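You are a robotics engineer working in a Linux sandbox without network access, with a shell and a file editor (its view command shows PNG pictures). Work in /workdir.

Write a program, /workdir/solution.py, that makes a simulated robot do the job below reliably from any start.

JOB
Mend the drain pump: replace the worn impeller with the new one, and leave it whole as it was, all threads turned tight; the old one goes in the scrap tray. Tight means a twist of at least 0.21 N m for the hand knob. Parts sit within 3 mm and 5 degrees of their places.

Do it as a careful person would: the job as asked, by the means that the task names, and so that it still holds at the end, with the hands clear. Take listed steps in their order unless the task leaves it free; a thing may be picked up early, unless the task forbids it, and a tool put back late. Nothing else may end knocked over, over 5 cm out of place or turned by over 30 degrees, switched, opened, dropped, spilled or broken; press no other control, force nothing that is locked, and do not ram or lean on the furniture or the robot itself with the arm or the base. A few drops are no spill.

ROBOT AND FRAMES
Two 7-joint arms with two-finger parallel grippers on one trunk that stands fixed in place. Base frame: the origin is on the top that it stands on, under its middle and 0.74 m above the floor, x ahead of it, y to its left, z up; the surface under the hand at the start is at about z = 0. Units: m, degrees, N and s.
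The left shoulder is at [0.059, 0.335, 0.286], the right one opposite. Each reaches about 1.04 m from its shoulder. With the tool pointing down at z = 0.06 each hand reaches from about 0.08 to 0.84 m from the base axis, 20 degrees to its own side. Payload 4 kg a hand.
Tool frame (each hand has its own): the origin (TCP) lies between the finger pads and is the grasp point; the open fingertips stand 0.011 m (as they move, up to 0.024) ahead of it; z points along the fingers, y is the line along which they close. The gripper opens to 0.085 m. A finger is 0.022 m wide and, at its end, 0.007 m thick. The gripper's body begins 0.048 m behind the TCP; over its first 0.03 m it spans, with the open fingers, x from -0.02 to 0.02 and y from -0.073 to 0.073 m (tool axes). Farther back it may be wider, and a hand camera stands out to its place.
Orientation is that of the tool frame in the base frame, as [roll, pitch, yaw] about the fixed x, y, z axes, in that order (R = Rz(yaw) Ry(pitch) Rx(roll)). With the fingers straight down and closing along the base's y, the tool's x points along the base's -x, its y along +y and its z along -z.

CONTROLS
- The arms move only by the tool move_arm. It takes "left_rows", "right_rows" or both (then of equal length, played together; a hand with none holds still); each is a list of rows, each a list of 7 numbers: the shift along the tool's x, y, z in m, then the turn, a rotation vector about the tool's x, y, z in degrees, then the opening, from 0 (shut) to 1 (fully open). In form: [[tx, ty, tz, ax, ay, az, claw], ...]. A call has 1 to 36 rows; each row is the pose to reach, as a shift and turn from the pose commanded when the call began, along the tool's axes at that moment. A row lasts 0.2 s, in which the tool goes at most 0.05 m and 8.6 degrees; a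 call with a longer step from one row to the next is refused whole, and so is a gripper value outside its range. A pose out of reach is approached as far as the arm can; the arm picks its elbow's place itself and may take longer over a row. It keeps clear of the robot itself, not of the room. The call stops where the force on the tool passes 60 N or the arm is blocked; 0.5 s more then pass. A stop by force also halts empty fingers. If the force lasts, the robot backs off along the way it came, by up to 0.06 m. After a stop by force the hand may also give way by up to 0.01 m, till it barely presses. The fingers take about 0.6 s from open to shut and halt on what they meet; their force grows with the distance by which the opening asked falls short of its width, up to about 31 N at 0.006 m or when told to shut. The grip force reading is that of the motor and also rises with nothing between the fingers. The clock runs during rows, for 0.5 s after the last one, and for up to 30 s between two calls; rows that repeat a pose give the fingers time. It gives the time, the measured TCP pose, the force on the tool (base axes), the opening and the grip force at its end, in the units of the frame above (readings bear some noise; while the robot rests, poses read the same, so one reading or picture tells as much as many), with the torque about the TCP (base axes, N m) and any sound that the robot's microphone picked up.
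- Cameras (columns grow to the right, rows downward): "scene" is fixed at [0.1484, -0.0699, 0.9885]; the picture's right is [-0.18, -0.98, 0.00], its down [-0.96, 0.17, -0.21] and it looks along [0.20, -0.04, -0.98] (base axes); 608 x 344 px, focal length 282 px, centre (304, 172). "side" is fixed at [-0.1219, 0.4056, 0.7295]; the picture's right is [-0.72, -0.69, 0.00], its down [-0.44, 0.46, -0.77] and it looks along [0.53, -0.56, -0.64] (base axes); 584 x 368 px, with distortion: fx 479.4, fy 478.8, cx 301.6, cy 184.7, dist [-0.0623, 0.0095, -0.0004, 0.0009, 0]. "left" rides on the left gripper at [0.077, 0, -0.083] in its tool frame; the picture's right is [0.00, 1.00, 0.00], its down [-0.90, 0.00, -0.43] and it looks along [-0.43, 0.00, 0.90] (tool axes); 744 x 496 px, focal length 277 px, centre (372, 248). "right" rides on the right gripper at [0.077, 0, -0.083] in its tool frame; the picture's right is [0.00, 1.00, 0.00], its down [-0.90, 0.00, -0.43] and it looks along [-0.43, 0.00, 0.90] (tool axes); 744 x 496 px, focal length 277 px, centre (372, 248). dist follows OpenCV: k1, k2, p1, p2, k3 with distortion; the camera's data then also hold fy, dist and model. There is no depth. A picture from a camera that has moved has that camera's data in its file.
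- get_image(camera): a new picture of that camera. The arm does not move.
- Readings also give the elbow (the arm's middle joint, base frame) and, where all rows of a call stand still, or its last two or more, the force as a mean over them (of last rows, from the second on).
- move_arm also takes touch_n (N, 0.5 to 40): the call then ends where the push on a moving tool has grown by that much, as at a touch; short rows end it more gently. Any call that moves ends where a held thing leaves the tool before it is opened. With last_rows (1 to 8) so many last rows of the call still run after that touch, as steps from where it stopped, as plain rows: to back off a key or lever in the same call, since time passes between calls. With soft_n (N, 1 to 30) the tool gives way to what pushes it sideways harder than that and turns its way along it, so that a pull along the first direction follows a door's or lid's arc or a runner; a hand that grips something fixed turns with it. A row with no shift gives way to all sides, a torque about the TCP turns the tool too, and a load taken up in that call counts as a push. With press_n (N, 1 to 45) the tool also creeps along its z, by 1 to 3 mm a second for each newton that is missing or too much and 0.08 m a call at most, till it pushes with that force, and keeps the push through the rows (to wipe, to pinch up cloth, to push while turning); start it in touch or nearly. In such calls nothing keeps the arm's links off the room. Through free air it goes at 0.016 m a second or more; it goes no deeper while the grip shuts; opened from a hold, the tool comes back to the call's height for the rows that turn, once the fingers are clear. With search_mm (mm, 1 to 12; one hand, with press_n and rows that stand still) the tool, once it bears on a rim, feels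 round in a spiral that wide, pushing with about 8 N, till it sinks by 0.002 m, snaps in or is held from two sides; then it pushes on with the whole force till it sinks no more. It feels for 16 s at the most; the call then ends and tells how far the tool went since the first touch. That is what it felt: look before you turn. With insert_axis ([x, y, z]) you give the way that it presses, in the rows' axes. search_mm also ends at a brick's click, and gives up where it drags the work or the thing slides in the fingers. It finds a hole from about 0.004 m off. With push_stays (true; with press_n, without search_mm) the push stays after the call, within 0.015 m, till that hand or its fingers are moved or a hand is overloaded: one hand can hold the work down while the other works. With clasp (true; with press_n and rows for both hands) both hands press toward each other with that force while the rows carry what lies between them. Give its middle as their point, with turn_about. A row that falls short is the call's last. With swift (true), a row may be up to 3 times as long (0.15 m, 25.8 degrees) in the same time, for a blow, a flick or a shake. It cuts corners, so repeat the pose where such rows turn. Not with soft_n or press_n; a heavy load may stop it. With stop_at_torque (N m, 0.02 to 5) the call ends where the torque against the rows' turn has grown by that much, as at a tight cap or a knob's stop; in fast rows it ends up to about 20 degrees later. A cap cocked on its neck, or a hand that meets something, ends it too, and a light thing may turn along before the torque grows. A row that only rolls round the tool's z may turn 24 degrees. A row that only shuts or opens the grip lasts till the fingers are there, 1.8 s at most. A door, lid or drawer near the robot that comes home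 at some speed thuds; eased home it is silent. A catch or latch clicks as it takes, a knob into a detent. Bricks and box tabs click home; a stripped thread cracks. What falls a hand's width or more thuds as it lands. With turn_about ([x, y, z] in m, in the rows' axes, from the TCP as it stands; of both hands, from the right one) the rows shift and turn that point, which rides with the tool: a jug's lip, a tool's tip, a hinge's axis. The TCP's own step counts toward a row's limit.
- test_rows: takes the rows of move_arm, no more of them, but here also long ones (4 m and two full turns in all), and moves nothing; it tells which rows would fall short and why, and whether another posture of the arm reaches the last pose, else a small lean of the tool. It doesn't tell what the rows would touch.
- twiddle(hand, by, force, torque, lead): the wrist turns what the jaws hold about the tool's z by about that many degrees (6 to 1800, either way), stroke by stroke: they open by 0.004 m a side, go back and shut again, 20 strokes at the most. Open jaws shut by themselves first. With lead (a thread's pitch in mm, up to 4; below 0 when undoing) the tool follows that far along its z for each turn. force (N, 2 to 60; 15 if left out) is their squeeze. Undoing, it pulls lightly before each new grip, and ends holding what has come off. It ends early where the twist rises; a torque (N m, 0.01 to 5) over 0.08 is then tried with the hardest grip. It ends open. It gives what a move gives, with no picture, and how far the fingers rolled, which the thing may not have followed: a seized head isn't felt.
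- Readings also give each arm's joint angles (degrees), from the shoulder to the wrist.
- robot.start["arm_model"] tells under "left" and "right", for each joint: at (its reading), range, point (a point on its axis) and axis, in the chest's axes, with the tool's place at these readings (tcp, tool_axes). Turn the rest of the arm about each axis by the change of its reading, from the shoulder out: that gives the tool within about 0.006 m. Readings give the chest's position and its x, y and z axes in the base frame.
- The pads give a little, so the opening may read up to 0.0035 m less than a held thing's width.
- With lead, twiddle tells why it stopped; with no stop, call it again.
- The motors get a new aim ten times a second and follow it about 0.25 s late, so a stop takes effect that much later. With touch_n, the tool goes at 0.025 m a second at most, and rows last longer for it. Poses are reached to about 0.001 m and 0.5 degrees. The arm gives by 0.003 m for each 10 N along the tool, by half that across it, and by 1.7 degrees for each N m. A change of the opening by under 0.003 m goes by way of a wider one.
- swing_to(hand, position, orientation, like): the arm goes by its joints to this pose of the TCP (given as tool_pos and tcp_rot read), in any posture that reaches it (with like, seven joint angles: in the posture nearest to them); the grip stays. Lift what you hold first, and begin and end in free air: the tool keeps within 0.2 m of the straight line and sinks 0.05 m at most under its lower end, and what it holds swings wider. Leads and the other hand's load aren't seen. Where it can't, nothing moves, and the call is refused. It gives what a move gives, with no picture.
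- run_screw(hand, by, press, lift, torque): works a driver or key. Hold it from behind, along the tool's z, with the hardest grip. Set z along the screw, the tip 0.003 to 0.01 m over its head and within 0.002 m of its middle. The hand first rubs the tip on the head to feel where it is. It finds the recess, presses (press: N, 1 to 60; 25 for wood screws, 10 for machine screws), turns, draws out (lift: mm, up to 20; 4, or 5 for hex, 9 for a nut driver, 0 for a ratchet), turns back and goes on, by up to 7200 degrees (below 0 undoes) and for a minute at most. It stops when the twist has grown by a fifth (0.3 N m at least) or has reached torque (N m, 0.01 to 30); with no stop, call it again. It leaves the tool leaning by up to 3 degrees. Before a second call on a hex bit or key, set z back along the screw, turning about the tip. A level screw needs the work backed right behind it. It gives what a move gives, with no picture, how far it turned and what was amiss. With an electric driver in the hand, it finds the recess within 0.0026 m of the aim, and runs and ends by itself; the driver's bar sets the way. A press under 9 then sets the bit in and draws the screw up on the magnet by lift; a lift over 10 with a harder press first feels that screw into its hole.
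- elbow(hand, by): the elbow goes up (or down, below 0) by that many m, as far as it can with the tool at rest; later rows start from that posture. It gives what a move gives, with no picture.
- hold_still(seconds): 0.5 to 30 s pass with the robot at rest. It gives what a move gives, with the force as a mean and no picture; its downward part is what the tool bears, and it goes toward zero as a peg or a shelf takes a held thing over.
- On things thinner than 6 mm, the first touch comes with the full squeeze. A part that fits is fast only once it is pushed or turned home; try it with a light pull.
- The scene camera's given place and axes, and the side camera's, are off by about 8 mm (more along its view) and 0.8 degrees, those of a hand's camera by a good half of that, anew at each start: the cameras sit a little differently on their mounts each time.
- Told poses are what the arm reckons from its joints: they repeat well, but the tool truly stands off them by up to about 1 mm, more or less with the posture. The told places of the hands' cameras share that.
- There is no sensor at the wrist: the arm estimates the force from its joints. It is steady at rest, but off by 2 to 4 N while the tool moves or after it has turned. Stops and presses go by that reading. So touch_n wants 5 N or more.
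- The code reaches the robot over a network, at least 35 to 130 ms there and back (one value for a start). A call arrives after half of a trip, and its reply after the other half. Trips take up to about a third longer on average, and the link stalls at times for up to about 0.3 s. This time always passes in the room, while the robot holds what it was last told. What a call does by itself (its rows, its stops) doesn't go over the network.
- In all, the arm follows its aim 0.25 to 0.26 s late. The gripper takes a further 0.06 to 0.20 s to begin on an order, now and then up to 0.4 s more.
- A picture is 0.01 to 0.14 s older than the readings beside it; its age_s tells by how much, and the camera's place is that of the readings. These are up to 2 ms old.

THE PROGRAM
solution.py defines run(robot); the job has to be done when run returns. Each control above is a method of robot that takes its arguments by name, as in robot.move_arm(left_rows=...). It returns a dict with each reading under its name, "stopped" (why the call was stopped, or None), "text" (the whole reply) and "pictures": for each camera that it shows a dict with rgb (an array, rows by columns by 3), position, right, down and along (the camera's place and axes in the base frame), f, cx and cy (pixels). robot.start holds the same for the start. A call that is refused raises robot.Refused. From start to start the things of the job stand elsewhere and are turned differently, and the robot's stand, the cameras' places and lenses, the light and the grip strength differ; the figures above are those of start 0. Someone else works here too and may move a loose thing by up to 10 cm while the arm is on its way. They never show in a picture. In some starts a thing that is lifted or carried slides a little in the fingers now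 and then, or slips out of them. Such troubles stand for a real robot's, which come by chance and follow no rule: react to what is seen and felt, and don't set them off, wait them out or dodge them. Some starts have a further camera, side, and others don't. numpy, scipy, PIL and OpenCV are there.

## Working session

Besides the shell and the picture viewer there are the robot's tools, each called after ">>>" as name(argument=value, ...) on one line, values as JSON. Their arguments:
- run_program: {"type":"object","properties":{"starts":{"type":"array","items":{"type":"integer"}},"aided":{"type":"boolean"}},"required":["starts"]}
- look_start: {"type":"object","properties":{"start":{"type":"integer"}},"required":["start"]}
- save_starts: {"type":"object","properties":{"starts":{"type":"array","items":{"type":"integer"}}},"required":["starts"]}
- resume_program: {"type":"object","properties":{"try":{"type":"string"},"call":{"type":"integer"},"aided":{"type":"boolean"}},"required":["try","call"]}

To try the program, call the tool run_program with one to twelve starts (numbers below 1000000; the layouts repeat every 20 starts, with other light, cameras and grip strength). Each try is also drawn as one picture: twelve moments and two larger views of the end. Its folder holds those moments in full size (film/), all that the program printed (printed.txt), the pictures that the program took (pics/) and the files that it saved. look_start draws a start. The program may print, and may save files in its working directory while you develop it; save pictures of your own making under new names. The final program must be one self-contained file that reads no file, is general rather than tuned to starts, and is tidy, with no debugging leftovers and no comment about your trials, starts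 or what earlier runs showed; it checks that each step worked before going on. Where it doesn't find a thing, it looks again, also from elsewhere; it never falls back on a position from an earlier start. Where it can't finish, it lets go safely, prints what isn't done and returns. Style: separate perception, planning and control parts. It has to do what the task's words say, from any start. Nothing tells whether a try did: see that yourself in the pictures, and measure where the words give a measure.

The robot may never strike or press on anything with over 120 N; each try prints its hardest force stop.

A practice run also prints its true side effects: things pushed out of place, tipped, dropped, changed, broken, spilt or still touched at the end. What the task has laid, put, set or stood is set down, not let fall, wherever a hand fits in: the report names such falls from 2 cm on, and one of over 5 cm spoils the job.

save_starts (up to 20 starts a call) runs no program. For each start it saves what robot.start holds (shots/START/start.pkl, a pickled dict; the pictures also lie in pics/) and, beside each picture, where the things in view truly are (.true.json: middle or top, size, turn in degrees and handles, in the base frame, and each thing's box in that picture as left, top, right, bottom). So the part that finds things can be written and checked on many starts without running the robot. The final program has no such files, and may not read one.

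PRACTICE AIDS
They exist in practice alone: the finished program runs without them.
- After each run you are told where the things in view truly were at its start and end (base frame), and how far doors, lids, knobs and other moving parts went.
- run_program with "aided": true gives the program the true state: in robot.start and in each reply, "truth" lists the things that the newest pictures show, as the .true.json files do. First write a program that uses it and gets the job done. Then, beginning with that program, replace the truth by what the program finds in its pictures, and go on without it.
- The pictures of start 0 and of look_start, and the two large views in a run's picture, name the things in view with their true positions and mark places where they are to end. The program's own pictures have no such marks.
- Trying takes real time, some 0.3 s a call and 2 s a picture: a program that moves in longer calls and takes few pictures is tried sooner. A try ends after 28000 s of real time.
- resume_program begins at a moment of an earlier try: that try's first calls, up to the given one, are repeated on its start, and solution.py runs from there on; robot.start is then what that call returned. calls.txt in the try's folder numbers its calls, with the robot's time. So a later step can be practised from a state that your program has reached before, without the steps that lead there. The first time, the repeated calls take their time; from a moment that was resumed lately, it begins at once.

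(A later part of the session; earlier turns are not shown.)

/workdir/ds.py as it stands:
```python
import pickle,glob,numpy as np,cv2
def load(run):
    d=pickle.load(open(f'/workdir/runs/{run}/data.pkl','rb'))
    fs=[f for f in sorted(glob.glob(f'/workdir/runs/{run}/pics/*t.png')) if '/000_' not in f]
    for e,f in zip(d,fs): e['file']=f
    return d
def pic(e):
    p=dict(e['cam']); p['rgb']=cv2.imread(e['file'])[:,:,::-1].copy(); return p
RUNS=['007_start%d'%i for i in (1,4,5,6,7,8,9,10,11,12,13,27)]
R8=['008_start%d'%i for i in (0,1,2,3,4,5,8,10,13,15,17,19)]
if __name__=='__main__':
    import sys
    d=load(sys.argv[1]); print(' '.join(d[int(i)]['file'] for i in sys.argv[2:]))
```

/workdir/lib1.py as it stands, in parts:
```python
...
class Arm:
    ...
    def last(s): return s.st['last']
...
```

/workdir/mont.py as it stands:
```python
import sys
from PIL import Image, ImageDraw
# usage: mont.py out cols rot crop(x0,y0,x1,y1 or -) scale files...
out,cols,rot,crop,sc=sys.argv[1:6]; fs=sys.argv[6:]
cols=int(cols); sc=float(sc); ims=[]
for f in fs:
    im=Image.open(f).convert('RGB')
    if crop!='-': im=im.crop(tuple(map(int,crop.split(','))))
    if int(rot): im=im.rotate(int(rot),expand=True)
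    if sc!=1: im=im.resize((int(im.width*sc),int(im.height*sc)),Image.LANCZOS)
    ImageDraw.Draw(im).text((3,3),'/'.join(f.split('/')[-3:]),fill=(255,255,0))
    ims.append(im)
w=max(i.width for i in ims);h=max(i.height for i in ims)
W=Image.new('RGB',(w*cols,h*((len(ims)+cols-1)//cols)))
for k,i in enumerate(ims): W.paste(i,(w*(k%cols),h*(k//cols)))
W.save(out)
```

>>> run_program(starts=[1,3,5,8], aided=true)

```text
start 1: the program ran to its end; ended at 940 s after 515 calls; force stops 0; side effects: none; picture: runs/011_start1/film.png
truly, at the start (base frame, m): new impeller middle [0.157, -0.036, 0.014], turned 21.0 degrees; pump housing middle [0.311, 0.1, 0.094], turned -90.0 degrees; clamp plate middle [0.325, 0.1, 0.108], turned -90.0 degrees; hand knob middle [0.325, 0.146, 0.116], turned -90.0 degrees; hand knob middle [0.325, 0.054, 0.116], turned -90.0 degrees; bomba scrap top [0.395, -0.19, 0.004], turned -90.0 degrees; leaflet middle [0.516, 0.133, 0.133], turned -77.0 degrees; scrap tray middle [0.395, -0.19, 0.012], turned -90.0 degrees
truly, at the end (base frame, m): new impeller middle [0.325, 0.1, 0.078], turned 0.0 degrees; pump housing middle [0.311, 0.1, 0.094], turned -90.0 degrees; clamp plate middle [0.325, 0.099, 0.108], turned -90.0 degrees; hand knob middle [0.325, 0.146, 0.116], turned 133.0 degrees; hand knob middle [0.325, 0.054, 0.116], turned 139.0 degrees; worn impeller middle [0.396, -0.19, 0.018], turned -89.0 degrees; bomba scrap top [0.395, -0.19, 0.004], turned -90.0 degrees; scrap tray middle [0.395, -0.19, 0.012], turned -90.0 degrees; leaflet middle [0.517, 0.139, 0.133], turned -77.0 degrees
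 866.5 Setback: the pump housing isn't seen in its place
 882.0 Setback: the pump housing isn't seen in its place
 896.1 Setback: the pump housing isn't seen in its place
 911.3 Setback: the pump housing isn't seen in its place
 928.1 Setback: the pump housing isn't seen in its place
 940.3 Not done: check the finished work

start 3: the program ran to its end; ended at 884 s after 495 calls; force stops 0; side effects: none; picture: runs/011_start3/film.png
truly, at the start (base frame, m): new impeller middle [0.229, -0.178, 0.014], turned 99.0 degrees; pump housing middle [0.311, 0.0, 0.094], turned -90.0 degrees; clamp plate middle [0.325, 0.0, 0.108], turned -90.0 degrees; hand knob middle [0.325, 0.046, 0.116], turned -90.0 degrees; hand knob middle [0.325, -0.046, 0.116], turned -90.0 degrees; worn impeller middle [0.325, 0.0, 0.078], turned -90.0 degrees; bomba scrap top [0.395, -0.29, 0.004], turned -90.0 degrees; leaflet middle [0.54, 0.045, 0.133], turned -82.0 degrees; scrap tray middle [0.395, -0.29, 0.012], turned -90.0 degrees
truly, at the end (base frame, m): new impeller middle [0.325, 0.0, 0.078], turned 91.0 degrees; pump housing middle [0.311, 0.0, 0.094], turned -90.0 degrees; clamp plate middle [0.326, 0.0, 0.108], turned -90.0 degrees; hand knob middle [0.325, 0.046, 0.116], turned 50.0 degrees; hand knob middle [0.325, -0.046, 0.116], turned 133.0 degrees; worn impeller middle [0.396, -0.291, 0.018], turned -90.0 degrees; bomba scrap top [0.395, -0.29, 0.004], turned -90.0 degrees; leaflet middle [0.54, 0.045, 0.133], turned -82.0 degrees; scrap tray middle [0.395, -0.29, 0.012], turned -90.0 degrees
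 377.0 Setback: the arm was stopped: stopped in row 2 (right hand): the held thing left the tool; the commanded pose is now the measured one
 810.5 Setback: the pump housing isn't seen in its place
 826.8 Setback: the pump housing isn't seen in its place
 842.7 Setback: the pump housing isn't seen in its place
 858.1 Setback: the pump housing isn't seen in its place
 873.4 Setback: the pump housing isn't seen in its place
 884.4 Not done: check the finished work

start 5: the program ran to its end; ended at 906 s after 500 calls; force stops 0; side effects: none; picture: runs/011_start5/film.png
truly, at the start (base frame, m): new impeller middle [0.207, 0.273, 0.014], turned -177.0 degrees; pump housing middle [0.211, 0.15, 0.094], turned -90.0 degrees; clamp plate middle [0.225, 0.15, 0.108], turned -90.0 degrees; hand knob middle [0.225, 0.196, 0.116], turned -90.0 degrees; hand knob middle [0.225, 0.104, 0.116], turned -90.0 degrees; bomba scrap top [0.295, -0.14, 0.004], turned -90.0 degrees; leaflet middle [0.472, 0.176, 0.133], turned -101.0 degrees; scrap tray middle [0.295, -0.14, 0.012], turned -90.0 degrees
truly, at the end (base frame, m): new impeller middle [0.225, 0.15, 0.078], turned -180.0 degrees; pump housing middle [0.211, 0.151, 0.094], turned -90.0 degrees; clamp plate middle [0.226, 0.151, 0.108], turned -90.0 degrees; hand knob middle [0.225, 0.196, 0.116], turned 136.0 degrees; hand knob middle [0.225, 0.104, 0.116], turned 84.0 degrees; worn impeller middle [0.295, -0.141, 0.018], turned -73.0 degrees; bomba scrap top [0.295, -0.14, 0.004], turned -90.0 degrees; scrap tray middle [0.295, -0.14, 0.012], turned -90.0 degrees; leaflet middle [0.488, 0.167, 0.133], turned -96.0 degrees
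 851.0 Setback: the pump housing isn't seen in its place
 862.8 Setback: the pump housing isn't seen in its place
 874.7 Setback: the pump housing isn't seen in its place
 886.6 Setback: the pump housing isn't seen in its place
 898.4 Setback: the pump housing isn't seen in its place
 906.2 Not done: check the finished work

start 8: the program ran to its end; ended at 899 s after 503 calls; force stops 0; side effects: none; picture: runs/011_start8/film.png
truly, at the start (base frame, m): new impeller middle [0.412, -0.019, 0.014], turned 37.0 degrees; pump housing middle [0.311, 0.15, 0.094], turned -90.0 degrees; clamp plate middle [0.325, 0.15, 0.108], turned -90.0 degrees; hand knob middle [0.325, 0.196, 0.116], turned -90.0 degrees; hand knob middle [0.325, 0.104, 0.116], turned -90.0 degrees; worn impeller middle [0.325, 0.15, 0.078], turned -90.0 degrees; bomba scrap top [0.395, -0.14, 0.004], turned -90.0 degrees; leaflet middle [0.499, 0.248, 0.133], turned -89.0 degrees; scrap tray middle [0.395, -0.14, 0.012], turned -90.0 degrees
truly, at the end (base frame, m): new impeller middle [0.325, 0.15, 0.078], turned -1.0 degrees; pump housing middle [0.311, 0.15, 0.094], turned -91.0 degrees; clamp plate middle [0.325, 0.15, 0.108], turned -90.0 degrees; hand knob middle [0.325, 0.196, 0.116], turned 136.0 degrees; hand knob middle [0.325, 0.104, 0.116], turned 70.0 degrees; worn impeller middle [0.396, -0.142, 0.018], turned -89.0 degrees; bomba scrap top [0.395, -0.14, 0.004], turned -90.0 degrees; scrap tray middle [0.395, -0.14, 0.012], turned -90.0 degrees; leaflet middle [0.499, 0.248, 0.133], turned -89.0 degrees
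 822.0 Setback: the pump housing isn't seen in its place
 838.0 Setback: the pump housing isn't seen in its place
 853.8 Setback: the pump housing isn't seen in its place
 870.0 Setback: the pump housing isn't seen in its place
 887.6 Setback: the pump housing isn't seen in its place
 899.3 Not done: check the finished work
```

```bash
cd /workdir && cat > moved.py <<'EOF'
from ds import *
import sys
for r in sys.argv[1:]:
    d=load(r); last={}
    for i,e in enumerate(d):
        for t in e['truth'] or []:
            if t['name'] in ('leaflet','scrap tray'):
                c=(t['centre'],t['yaw'])
                if t['name'] in last and np.abs(np.subtract(last[t['name']][0][0],c[0])).max()>0.0011: print(r,t['name'],last[t['name']],'->',c,i,e['t'],e['tag'])
                last[t['name']]=c,i,e['t']
EOF
python moved.py 011_start1 011_start3 011_start5 011_start8; for s in 1 3 5 8; do echo; grep -E "twist_tight" runs/011_start$s/log.txt | cut -c1-220; done; grep -B12 -A14 "Setback: the arm was" runs/011_start3/log.txt | cut -c1-200
```

```text
011_start1 leaflet (([0.516, 0.133, 0.133], -77.0), 36, 489.7) -> ([0.517, 0.139, 0.133], -77.0) 37 499.0 fit/wrapped/lower/check_load
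011_start5 leaflet (([0.472, 0.176, 0.133], -101.0), 14, 344.7) -> ([0.488, 0.167, 0.133], -96.0) 15 358.8 put_aside/wrapped/lower/check_load

 837.4       twist_tight 0 [325.1 145.7 142.8] [179.9, 0.0, 97.5] F [-1.0, 0.1, -0.7] op 0.0449 q7 34.2 fingers rolled: 21.0 strokes: 2 stopped: the twist at the wrist rose to the torque asked for
 856.9       twist_tight 0 [325.   54.6 141.9] [180.0, 0.0, 103.9] F [-0.7, 0.7, 0.1] op 0.0449 q7 44.3 fingers rolled: 11.0 strokes: 2 stopped: the twist at the wrist rose to the torque asked for

 780.7       twist_tight 0 [325.   46.  142.2] [180.0, 0.1, 86.4] F [-1.4, 0.4, -2.4] op 0.0448 q7 -8.4 fingers rolled: 21.0 strokes: 2 stopped: the twist at the wrist rose to the torque asked for
 800.7       twist_tight 0 [325.1 -46.  142.3] [-179.9, -0.1, 97.8] F [-0.6, 0.7, -1.8] op 0.0448 q7 5.0 fingers rolled: 17.0 strokes: 2 stopped: the twist at the wrist rose to the torque asked for

 820.6       twist_tight 0 [224.9 195.9 142.7] [-180.0, 0.0, 100.5] F [-0.2, -3.0, 0.6] op 0.0447 q7 40.2 fingers rolled: 28.0 strokes: 2 stopped: the twist at the wrist rose to the torque asked for
 841.3       twist_tight 0 [225.1 103.9 142.3] [-179.9, 0.2, 120.4] F [-0.1, -0.6, -1.5] op 0.0447 q7 60.9 fingers rolled: 17.0 strokes: 2 stopped: the twist at the wrist rose to the torque asked for

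 792.1       twist_tight 0 [324.7 196.1 142.3] [180.0, 0.2, 100.2] F [0.5, 0.2, -1.6] op 0.0449 q7 45.3 fingers rolled: 21.0 strokes: 2 stopped: the twist at the wrist rose to the torque asked for
 812.4       twist_tight 0 [324.7 103.3 142.6] [180.0, 0.1, 107.1] F [-0.3, 0.0, -1.3] op 0.0449 q7 56.1 fingers rolled: 17.0 strokes: 2 stopped: the twist at the wrist rose to the torque asked for
 365.2       travel 3 [ 3.252e+02 -2.000e-01  1.729e+02] [-179.9, 0.0, -179.9] F [0.9, -1.4, 3.3] op 0.04 q7 86.6
 365.2    note pump housing (324.7 0.2 58.1 y0.1 t0) err(-0.1 0.2 0.1 y0) tilt 0 pic 18 0.0s
 365.2    sight pump housing True (325.0 0.1 58.0 y0.1 t0) seated err(0.2 0.1 0.0 y0) tilt 0 a0.84 pic 18 0.6s
 365.2    choose (325.0 0.1 128.0 y0.1 t0) pic 18 0.0s
 367.2       travel 3 [ 3.243e+02 -2.000e-01  1.579e+02] [-179.9, 0.0, -179.9] F [1.0, -1.8, 4.0] op 0.04 q7 85.5
 369.1       feel 7 [ 3.242e+02 -2.000e-01  1.273e+02] [-179.8, 0.0, -179.9] F [0.0, 1.3, -0.4] op 0.04 q7 82.7
 370.2       grip 1 [ 3.243e+02 -1.000e-01  1.275e+02] [-179.9, 0.0, -179.9] F [0.2, 1.1, -0.2] op 0.0239 q7 82.7
 373.2       feel 12 [ 3.246e+02 -3.000e-01  1.730e+02] [-179.9, 0.0, -179.9] F [0.2, 0.2, -1.2] op 0.0239 q7 86.4
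 373.2    choose (180.0 -20.0 70.0 y0.1 t0) pic 18 0.0s
 374.6       travel 1 [325.   -1.1 200.1] [-179.8, 0.0, -179.9] F [-0.1, 0.5, -1.1] op 0.0239 q7 88.5
 376.1       travel 4 [179.5 -20.9 199.9] [-179.8, 0.1, -179.9] F [-1.3, 0.6, -0.4] op 0.0 q7 71.3 heard: thud
 377.0       travel 5 [181.1 -21.  188.5] [-179.9, 0.1, -179.9] F [-0.1, 1.1, -0.6] op 0.0 q7 70.8 stopped in row 2 (right hand): the held thing left the tool; the commanded pose is now the measured o
 377.0 Setback: the arm was stopped: stopped in row 2 (right hand): the held thing left the tool; the commanded pose is now the measured one
 377.9       grip 1 [180.3 -20.1 188.6] [-179.9, 0.0, -179.9] F [0.1, 0.7, -0.1] op 0.0101 q7 70.7
 379.1       travel 3 [179.2 -20.6 200.3] [-179.9, 0.0, -179.8] F [0.0, 0.7, -0.8] op 0.0101 q7 71.8
 380.2       travel 3 [181.6 -21.  200.3] [-179.9, 0.0, -179.8] F [0.4, -1.0, 0.3] op 0.0101 q7 72.1
 380.2    note pump housing (181.1 -21.0 0.0 y0.0 t0) err(-143.7 -21.0 -58.0 y0) tilt 0 pic 18 0.0s
 382.0       travel 3 [181.6 -21.  200.2] [-179.9, 0.0, -179.8] F [0.9, -0.6, 0.1] op 0.0851 q7 72.1
 382.0    note pump housing (182.8 5.5 0.0 y-10.6 t0) err(0.2 0.1 0.0 y0) tilt 0 pic 19 0.0s
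 382.0    sight pump housing True (182.8 5.5 0.0 y-10.6 t0)  err(0.2 0.1 0.0 y0) tilt 0 a0.77 pic 19 0.6s
 382.0 == take off the pump housing
 382.0 == put the worn impeller in the scrap tray
 382.0    choose (325.0 0.1 104.0 y-89.9 t0) pic 19 0.0s
 383.5       travel 1 [181.6 -21.  200.2] [-179.9, 0.0, -179.8] F [0.9, -0.4, -0.1] op 0.0851 q7 72.1
 386.6       travel 12 [326.1   0.  199.7] [-180.0, 0.2, 89.8] F [-2.5, 2.1, -3.3] op 0.0304 q7 15.2
 387.9       travel 4 [325.4   0.5 149.5] [179.9, 0.2, 90.0] F [-1.5, 1.6, -3.7] op 0.0304 q7 11.8
 387.9    note worn impeller (325.0 -0.8 63.4 y-0.4 t0) err(0.0 -0.8 -0.6 y-0) tilt 0 pic 20 0.0s
```

```bash
cd /workdir && cat > knobs.py <<'EOF'
from ds import *
import sys
for r in sys.argv[1:]:
    d=load(r); print(r)
    for i,e in enumerate(d):
        if e['t']>570 and i<len(d)-8: print('  ',i,e['t'],e['tag'][-40:],'tool',round(np.degrees(np.arctan2(-e['R'][0,1],e['R'][1,1]))),[(t['centre'][1],t['yaw'],t['foot_top_z'][0],t['tilt']) for t in e['truth'] if t['name']=='hand knob' and t['centre'][2]>.1],[(t['tilt'],t['foot_top_z']) for t in e['truth'] if 'plate' in t['name']])
EOF
python knobs.py 011_start1 011_start8; sed -n '/== start hand knob 2/,/== check/p' runs/011_start8/log.txt | cut -c1-150 | grep -v "grip 1" | grep -v note | sed -n '12,70p'
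```

```text
011_start1
   49 572.0 <lambda>/start_thread/release/look_at tool 97 [(0.146, -119.0, 0.109, 0)] [(0, [0.1, 0.116])]
   50 582.8 run_down/reach_for_knob/hover/look_at tool 25 [(0.146, -119.0, 0.109, 0)] [(0, [0.1, 0.116])]
   51 682.8 take_upright/take/hover/look_at tool 108 [(0.146, 168.0, 0.104, 0)] [(0, [0.1, 0.116])]
   52 686.4 start_thread/take_upright/take/reach tool 107 [(0.146, 168.0, 0.104, 0)] [(0, [0.1, 0.116])]
   53 699.4 start_thread/wrapped/lower/check_load tool 19 [(0.146, 168.0, 0.104, 0), (0.054, 164.0, 0.137, 0)] [(0, [0.1, 0.116])]
   54 704.9 start_thread/wrapped/lower/check_load tool 19 [(0.146, 168.0, 0.104, 0), (0.054, 164.0, 0.11, 0)] [(0, [0.1, 0.116])]
   55 715.2 <lambda>/start_thread/release/look_at tool 91 [(0.146, 168.0, 0.104, 0), (0.054, -124.0, 0.109, 0)] [(0, [0.1, 0.116])]
   56 726.1 run_down/reach_for_knob/hover/look_at tool 19 [(0.146, 168.0, 0.104, 0), (0.054, -124.0, 0.109, 0)] [(0, [0.1, 0.116])]
   57 821.0 tighten/reach_for_knob/hover/look_at tool -48 [(0.146, 168.0, 0.104, 0), (0.054, 163.0, 0.104, 0)] [(0, [0.1, 0.116])]
   58 840.8 tighten/reach_for_knob/hover/look_at tool -53 [(0.146, 133.0, 0.104, 0), (0.054, 163.0, 0.104, 0)] [(0, [0.1, 0.116])]
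   59 861.6 persist/<lambda>/inspect/view_from tool 0 [(0.146, 133.0, 0.104, 0), (0.054, 139.0, 0.104, 0)] [(0, [0.1, 0.116])]
   60 866.5 persist/<lambda>/inspect/view_from tool -90 [(0.146, 133.0, 0.104, 0), (0.054, 139.0, 0.104, 0)] [(0, [0.1, 0.116])]
011_start8
   50 647.2 take_upright/take/hover/look_at tool 0 [(0.196, 170.0, 0.104, 0)] [(0, [0.1, 0.116])]
   51 650.8 start_thread/take_upright/take/reach tool 1 [(0.196, 170.0, 0.104, 0)] [(0, [0.1, 0.116])]
   52 657.3 start_thread/wrapped/lower/check_load tool 23 [(0.196, 170.0, 0.104, 0), (0.104, 94.0, 0.137, 1)] [(0, [0.1, 0.116])]
   53 663.1 start_thread/wrapped/lower/check_load tool 22 [(0.196, 170.0, 0.104, 0), (0.104, 94.0, 0.11, 0)] [(0, [0.1, 0.116])]
   54 673.8 <lambda>/start_thread/release/look_at tool 94 [(0.196, 170.0, 0.104, 0), (0.104, 166.0, 0.109, 0)] [(0, [0.1, 0.116])]
   55 684.6 run_down/reach_for_knob/hover/look_at tool 22 [(0.196, 170.0, 0.104, 0), (0.104, 166.0, 0.109, 0)] [(0, [0.1, 0.116])]
   56 775.4 tighten/reach_for_knob/hover/look_at tool -45 [(0.196, 170.0, 0.104, 0), (0.104, 93.0, 0.104, 0)] [(0, [0.1, 0.116])]
   57 795.5 tighten/reach_for_knob/hover/look_at tool -50 [(0.196, 136.0, 0.104, 0), (0.104, 93.0, 0.104, 0)] [(0, [0.1, 0.116])]
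   58 817.1 persist/<lambda>/inspect/view_from tool 0 [(0.196, 136.0, 0.104, 0), (0.104, 70.0, 0.104, 0)] [(0, [0.1, 0.116])]
   59 822.0 persist/<lambda>/inspect/view_from tool -90 [(0.196, 136.0, 0.104, 0), (0.104, 70.0, 0.104, 0)] [(0, [0.1, 0.116])]
 655.0       travel 4 [220.5  89.5 199.9] [180.0, 0.1, -179.1] F [0.7, 0.6, -1.0] op 0.0299 q7 105.5
 656.1       travel 3 [325.2 103.3 199. ] [179.8, -0.4, -157.3] F [-2.6, -0.2, -0.3] op 0.0299 q7 135.6
 657.3       travel 3 [325.6 103.8 169.9] [179.9, -0.2, -157.4] F [-1.0, -0.3, 1.0] op 0.0299 q7 135.8
 657.3    in_fingers hand knob (325.5 103.8 137.4 y22.6 t0) (325.3 103.8 137.6 y23.0 t0) err(0.3 -0.2 0.6 y1) tilt 1 a0.76 pic 52 0.1s
 658.7       travel 3 [325.1 103.5 157.5] [-179.9, 0.3, -157.9] F [2.3, 0.8, 1.2] op 0.0299 q7 134.6
 661.4       feel 11 [324.7 103.8 142.4] [180.0, 0.3, -157.9] F [-2.0, 1.3, 0.3] op 0.0299 q7 134.1 stopped in row 11 (right hand): the force on the t
 662.4       gives 2 [324.7 103.8 142.4] [180.0, 0.2, -157.9] F [-3.8, -0.2, 4.1] op 0.0299 q7 134.1
 663.1       gives 1 [324.7 103.8 142.4] [180.0, 0.2, -157.9] F [-4.1, 1.0, 0.5] op 0.0299 q7 134.1
 663.1    in_fingers hand knob (324.6 103.9 110.1 y22.5 t0) (324.5 103.8 109.8 y23.4 t0) err(-0.5 -0.2 -0.2 y1) tilt 0 a0.78 pic 53 0.1s
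 663.1    lower -0.2 pic 53 0.5s
 664.1       start_thread 1 [324.7 103.8 142.4] [180.0, 0.2, -157.9] F [-4.3, 0.4, 2.1] op 0.0299 q7 134.1
 669.4       roll 24 [324.7 104.2 141.5] [179.9, 0.2, -85.8] F [-4.2, -2.8, 0.3] op 0.0299 q7 -110.2
 670.4       gives 2 [324.7 104.2 141.5] [179.9, 0.1, -85.8] F [-2.2, 0.0, -8.6] op 0.0299 q7 -110.2
 671.1       gives 1 [324.7 104.2 141.5] [179.9, 0.1, -85.8] F [-3.3, -1.6, -3.4] op 0.0299 q7 -110.2
 673.8       travel 4 [325.5 103.4 186.6] [179.9, 0.1, -85.8] F [1.0, -0.3, -4.3] op 0.0388 q7 -112.8
 673.8    sight hand knob True (325.0 103.8 104.0 y22.5 t0) seated err(-0.0 -0.2 -5.0 y1) tilt 0 a0.62 pic 54 0.3s
 673.8 == run hand knob 2 down
 675.0       travel 1 [325.2 103.9 200.2] [179.9, 0.2, -85.8] F [0.2, 0.6, -4.6] op 0.0388 q7 -113.7
 682.7       travel 36 [325.  103.6 200.4] [-180.0, 0.1, -165.0] F [-1.8, -0.5, 0.7] op 0.0388 q7 132.2
 683.5       travel 1 [325.1 103.8 200. ] [180.0, 0.1, -157.5] F [-1.3, -0.3, -0.1] op 0.0388 q7 138.7
 684.6       travel 3 [325.4 103.2 187.7] [-180.0, 0.1, -157.6] F [-2.3, -1.4, 0.4] op 0.0388 q7 138.4
 684.6    sight hand knob True (325.0 103.8 104.0 y22.0 t0) seated err(-0.0 -0.2 -5.0 y0) tilt 0 a0.70 pic 55 0.3s
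 686.2       travel 3 [324.6 103.8 172.7] [180.0, 0.2, -158.1] F [-2.4, 0.4, 0.9] op 0.0388 q7 137.6
 688.1       feel 7 [324.9 103.2 141.9] [180.0, 0.2, -158.1] F [0.7, -2.0, -1.8] op 0.0388 q7 137.0
 694.4       roll 24 [324.6 103.8 141.5] [180.0, 0.1, -86.1] F [2.3, 0.2, -6.1] op 0.0299 q7 -107.9
 700.7       roll 24 [325.4 104.4 143.2] [179.9, -0.2, -158.0] F [-0.7, -1.0, -1.0] op 0.0388 q7 137.9
 707.4       roll 24 [324.6 104.2 141.7] [179.8, 0.0, -86.1] F [2.0, 2.3, -4.7] op 0.0299 q7 -107.9
 714.2       roll 24 [324.8 103.7 142.2] [180.0, 0.1, -157.9] F [-0.6, -1.3, -0.8] op 0.0388 q7 137.9
 720.5       roll 24 [324.7 103.9 141.6] [179.8, 0.2, -86.3] F [0.0, -0.7, -5.3] op 0.0299 q7 -108.0
 726.8       roll 24 [324.4 103.4 142.5] [179.9, 0.2, -157.7] F [-0.5, -1.1, -1.3] op 0.0388 q7 137.9
 733.2       roll 24 [324.6 104.6 141.9] [179.7, 0.0, -86.3] F [1.6, 1.5, -6.0] op 0.0299 q7 -108.3
 739.8       roll 24 [325.  103.7 142.1] [-179.9, 0.1, -158.1] F [0.0, 0.2, -1.5] op 0.0388 q7 137.2
 746.2       roll 24 [324.7 103.9 141.7] [-179.9, 0.1, -86.1] F [1.2, 0.0, -2.8] op 0.0299 q7 -107.4
 752.5       roll 24 [325.2 103.6 142.4] [179.9, 0.0, -157.7] F [1.3, 0.0, -1.6] op 0.0388 q7 138.5
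 758.8       roll 24 [324.5 104.3 141.8] [179.7, 0.0, -86.3] F [1.0, 2.8, -6.2] op 0.0299 q7 -107.7
 765.1       roll 24 [324.7 103.6 142.2] [-179.9, 0.2, -157.8] F [0.9, -1.3, -3.1] op 0.0388 q7 138.4
 769.2       roll 12 [324.4 103.3 142.2] [-179.7, 0.1, 58.0] F [0.7, -1.4, -5.5] op 0.0299 q7 16.5
 770.6 == turn both hand knobs tight
 771.7       travel 2 [325.  103.  200.5] [179.8, -0.1, 57.9] F [4.3, 0.5, -6.4] op 0.0388 q7 13.7
 774.3       travel 10 [324.5 195.7 199.6] [180.0, 0.3, 135.5] F [1.6, -0.7, -3.9] op 0.0388 q7 76.9
 775.4       travel 3 [324.1 195.4 187.3] [180.0, 0.2, 135.4] F [1.6, -0.9, -2.7] op 0.0388 q7 76.8
 775.4    sight hand knob True (324.0 195.8 104.0 y26.7 t0) seated err(-1.0 -0.2 0.0 y1) tilt 0 a0.90 pic 56 0.3s
 777.0       travel 3 [324.2 195.5 172.6] [179.9, 0.2, 134.9] F [1.3, -0.7, -2.8] op 0.0388 q7 76.4
 778.9       feel 7 [324.6 195.9 142.4] [179.9, 0.2, 134.9] F [1.6, 0.7, 0.0] op 0.0388 q7 76.5
 792.1       twist_tight 0 [324.7 196.1 142.3] [180.0, 0.2, 100.2] F [0.5, 0.2, -1.6] op 0.0449 q7 45.3 fingers rolled: 21.0 strokes: 2 stopped: the t
 793.0       travel 2 [324.6 196.1 199.9] [180.0, 0.2, 100.2] F [1.5, 1.0, -3.3] op 0.0449 q7 44.1
 794.3       travel 4 [324.4 103.7 200.1] [179.7, 0.0, 130.2] F [1.0, 1.1, -1.3] op 0.0388 q7 76.3
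 795.5       travel 3 [324.9 103.9 187.6] [179.8, 0.1, 130.0] F [1.1, -0.4, 0.4] op 0.0388 q7 76.2
 795.5    sight hand knob True (325.0 103.8 104.0 y22.3 t0) seated err(-0.0 -0.2 0.0 y1) tilt 0 a0.88 pic 57 0.2s
 797.0       travel 3 [325.2 103.3 172.8] [179.8, 0.1, 130.5] F [0.4, -0.3, 0.9] op 0.0388 q7 76.8
 798.9       feel 7 [325.  103.6 142.1] [179.9, 0.1, 130.5] F [1.0, 0.6, -2.1] op 0.0388 q7 76.8
 812.4       twist_tight 0 [324.7 103.3 142.6] [180.0, 0.1, 107.1] F [-0.3, 0.0, -1.3] op 0.0449 q7 56.1 fingers rolled: 17.0 strokes: 2 stopped: the 
 812.4 == check the finished work
```

```bash
cd /workdir && awk '$1>485 && $1<500' runs/011_start1/log.txt | cut -c1-170; echo; awk '$1>344 && $1<360' runs/011_start5/log.txt | cut -c1-170; python mont.py v/m1.png 2 0 - 1 $(python ds.py 011_start1 36 37) $(python ds.py 011_start5 14 15)
```

```text
 485.6       travel 5 [ 636.3 -203.4  114.6] [179.8, 0.1, 152.0] F [1.6, -1.2, 1.1] op 0.0394 q7 117.0
 485.6    note pump housing (636.6 -203.1 0.0 y1.8 t0) err(-0.2 -0.6 0.0 y-0) tilt 0 pic 35 0.0s
 485.6    sight pump housing True (636.6 -203.1 0.0 y1.8 t0)  err(-0.2 -0.6 0.0 y-0) tilt 0 a0.76 pic 35 0.8s
 485.6    choose (636.6 -203.1 70.0 y-28.2 t0) pic 35 0.0s
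 487.8       travel 3 [ 636.2 -202.7   99.8] [179.8, 0.1, 152.0] F [0.2, -1.1, 0.7] op 0.0394 q7 116.5
 489.7       feel 7 [ 635.9 -203.3   69.1] [179.8, 0.0, 152.0] F [0.7, -0.8, 0.1] op 0.0394 q7 115.0
 489.7    still_there pump housing True err(-0.2 -0.6 0.0 y-0) tilt 0 a0.72 pic 36 0.1s
 490.9       grip 1 [ 636.  -203.3   69.6] [179.8, 0.1, 151.5] F [0.5, -0.7, -0.3] op 0.0241 q7 114.6
 493.9       feel 12 [ 636.2 -203.5  115.1] [179.8, 0.1, 151.5] F [0.4, 0.3, 0.0] op 0.0241 q7 116.2
 493.9    choose (324.9 99.9 128.0 y-30.0 t0) pic 36 0.0s
 495.1       travel 3 [ 636.  -203.4  200.2] [179.8, 0.0, 151.5] F [0.2, 0.7, -0.3] op 0.0241 q7 119.5
 497.8       travel 11 [324.  100.4 199.5] [179.8, 0.0, 149.9] F [0.4, 0.4, 0.9] op 0.0241 q7 68.4
 499.0       travel 3 [324.7  99.2 184.8] [179.8, 0.0, 149.8] F [0.1, 0.0, 0.6] op 0.0241 q7 67.8
 499.0    in_fingers pump housing (324.8 99.4 114.8 y-0.2 t0) (324.6 99.4 116.1 y0.3 t0) err(-0.2 0.4 1.1 y0) tilt 0 a0.70 pic 37 0.3s

 344.7       travel 3 [225.  149.2 170.7] [180.0, -0.1, 89.8] F [1.7, 0.1, -0.3] op 0.0575 q7 25.9
 344.7    note clamp plate (224.9 149.7 100.0 y0.1 t0) err(-0.1 -0.3 -0.0 y0) tilt 0 pic 14 0.0s
 344.7    sight clamp plate True (225.0 149.9 99.8 y0.1 t0) seated err(0.0 -0.1 -0.2 y0) tilt 0 a0.81 pic 14 0.4s
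 344.7    choose (225.0 149.9 125.8 y-89.9 t0) pic 14 0.0s
 346.5       travel 3 [225.3 149.9 155.9] [180.0, 0.0, 89.8] F [0.6, -0.1, -0.3] op 0.0575 q7 26.0
 348.5       feel 7 [225.7 149.4 125.6] [-179.9, 0.0, 89.8] F [-1.0, 0.7, -0.6] op 0.0575 q7 26.4
 350.2       grip 1 [225.7 149.5 125.9] [-179.9, 0.0, 89.8] F [-0.7, 0.7, -0.3] op 0.044 q7 26.4
 353.0       feel 11 [225.3 149.5 166.2] [-179.9, 0.0, 89.8] F [0.1, -1.0, -1.2] op 0.044 q7 25.4
 353.0    choose (470.0 -160.0 26.0 y-134.9 t0) pic 14 0.0s
 354.4       travel 1 [224.9 149.2 200.6] [-179.9, -0.1, 89.8] F [0.3, 0.2, 0.1] op 0.044 q7 24.7
 357.0       travel 10 [ 470.4 -160.6  200. ] [-179.8, 0.2, 44.9] F [0.1, -1.1, -1.4] op 0.044 q7 36.0
 358.8       travel 6 [ 470.  -160.8   62.8] [180.0, 0.0, 45.0] F [0.0, -2.1, -0.3] op 0.044 q7 43.0
 358.8    in_fingers clamp plate (470.0 -160.8 36.8 y-45.0 t0) (470.0 -160.9 36.7 y-44.8 t0) err(-0.0 -0.9 -0.3 y0) tilt 0 a0.89 pic 15 0.1s
```

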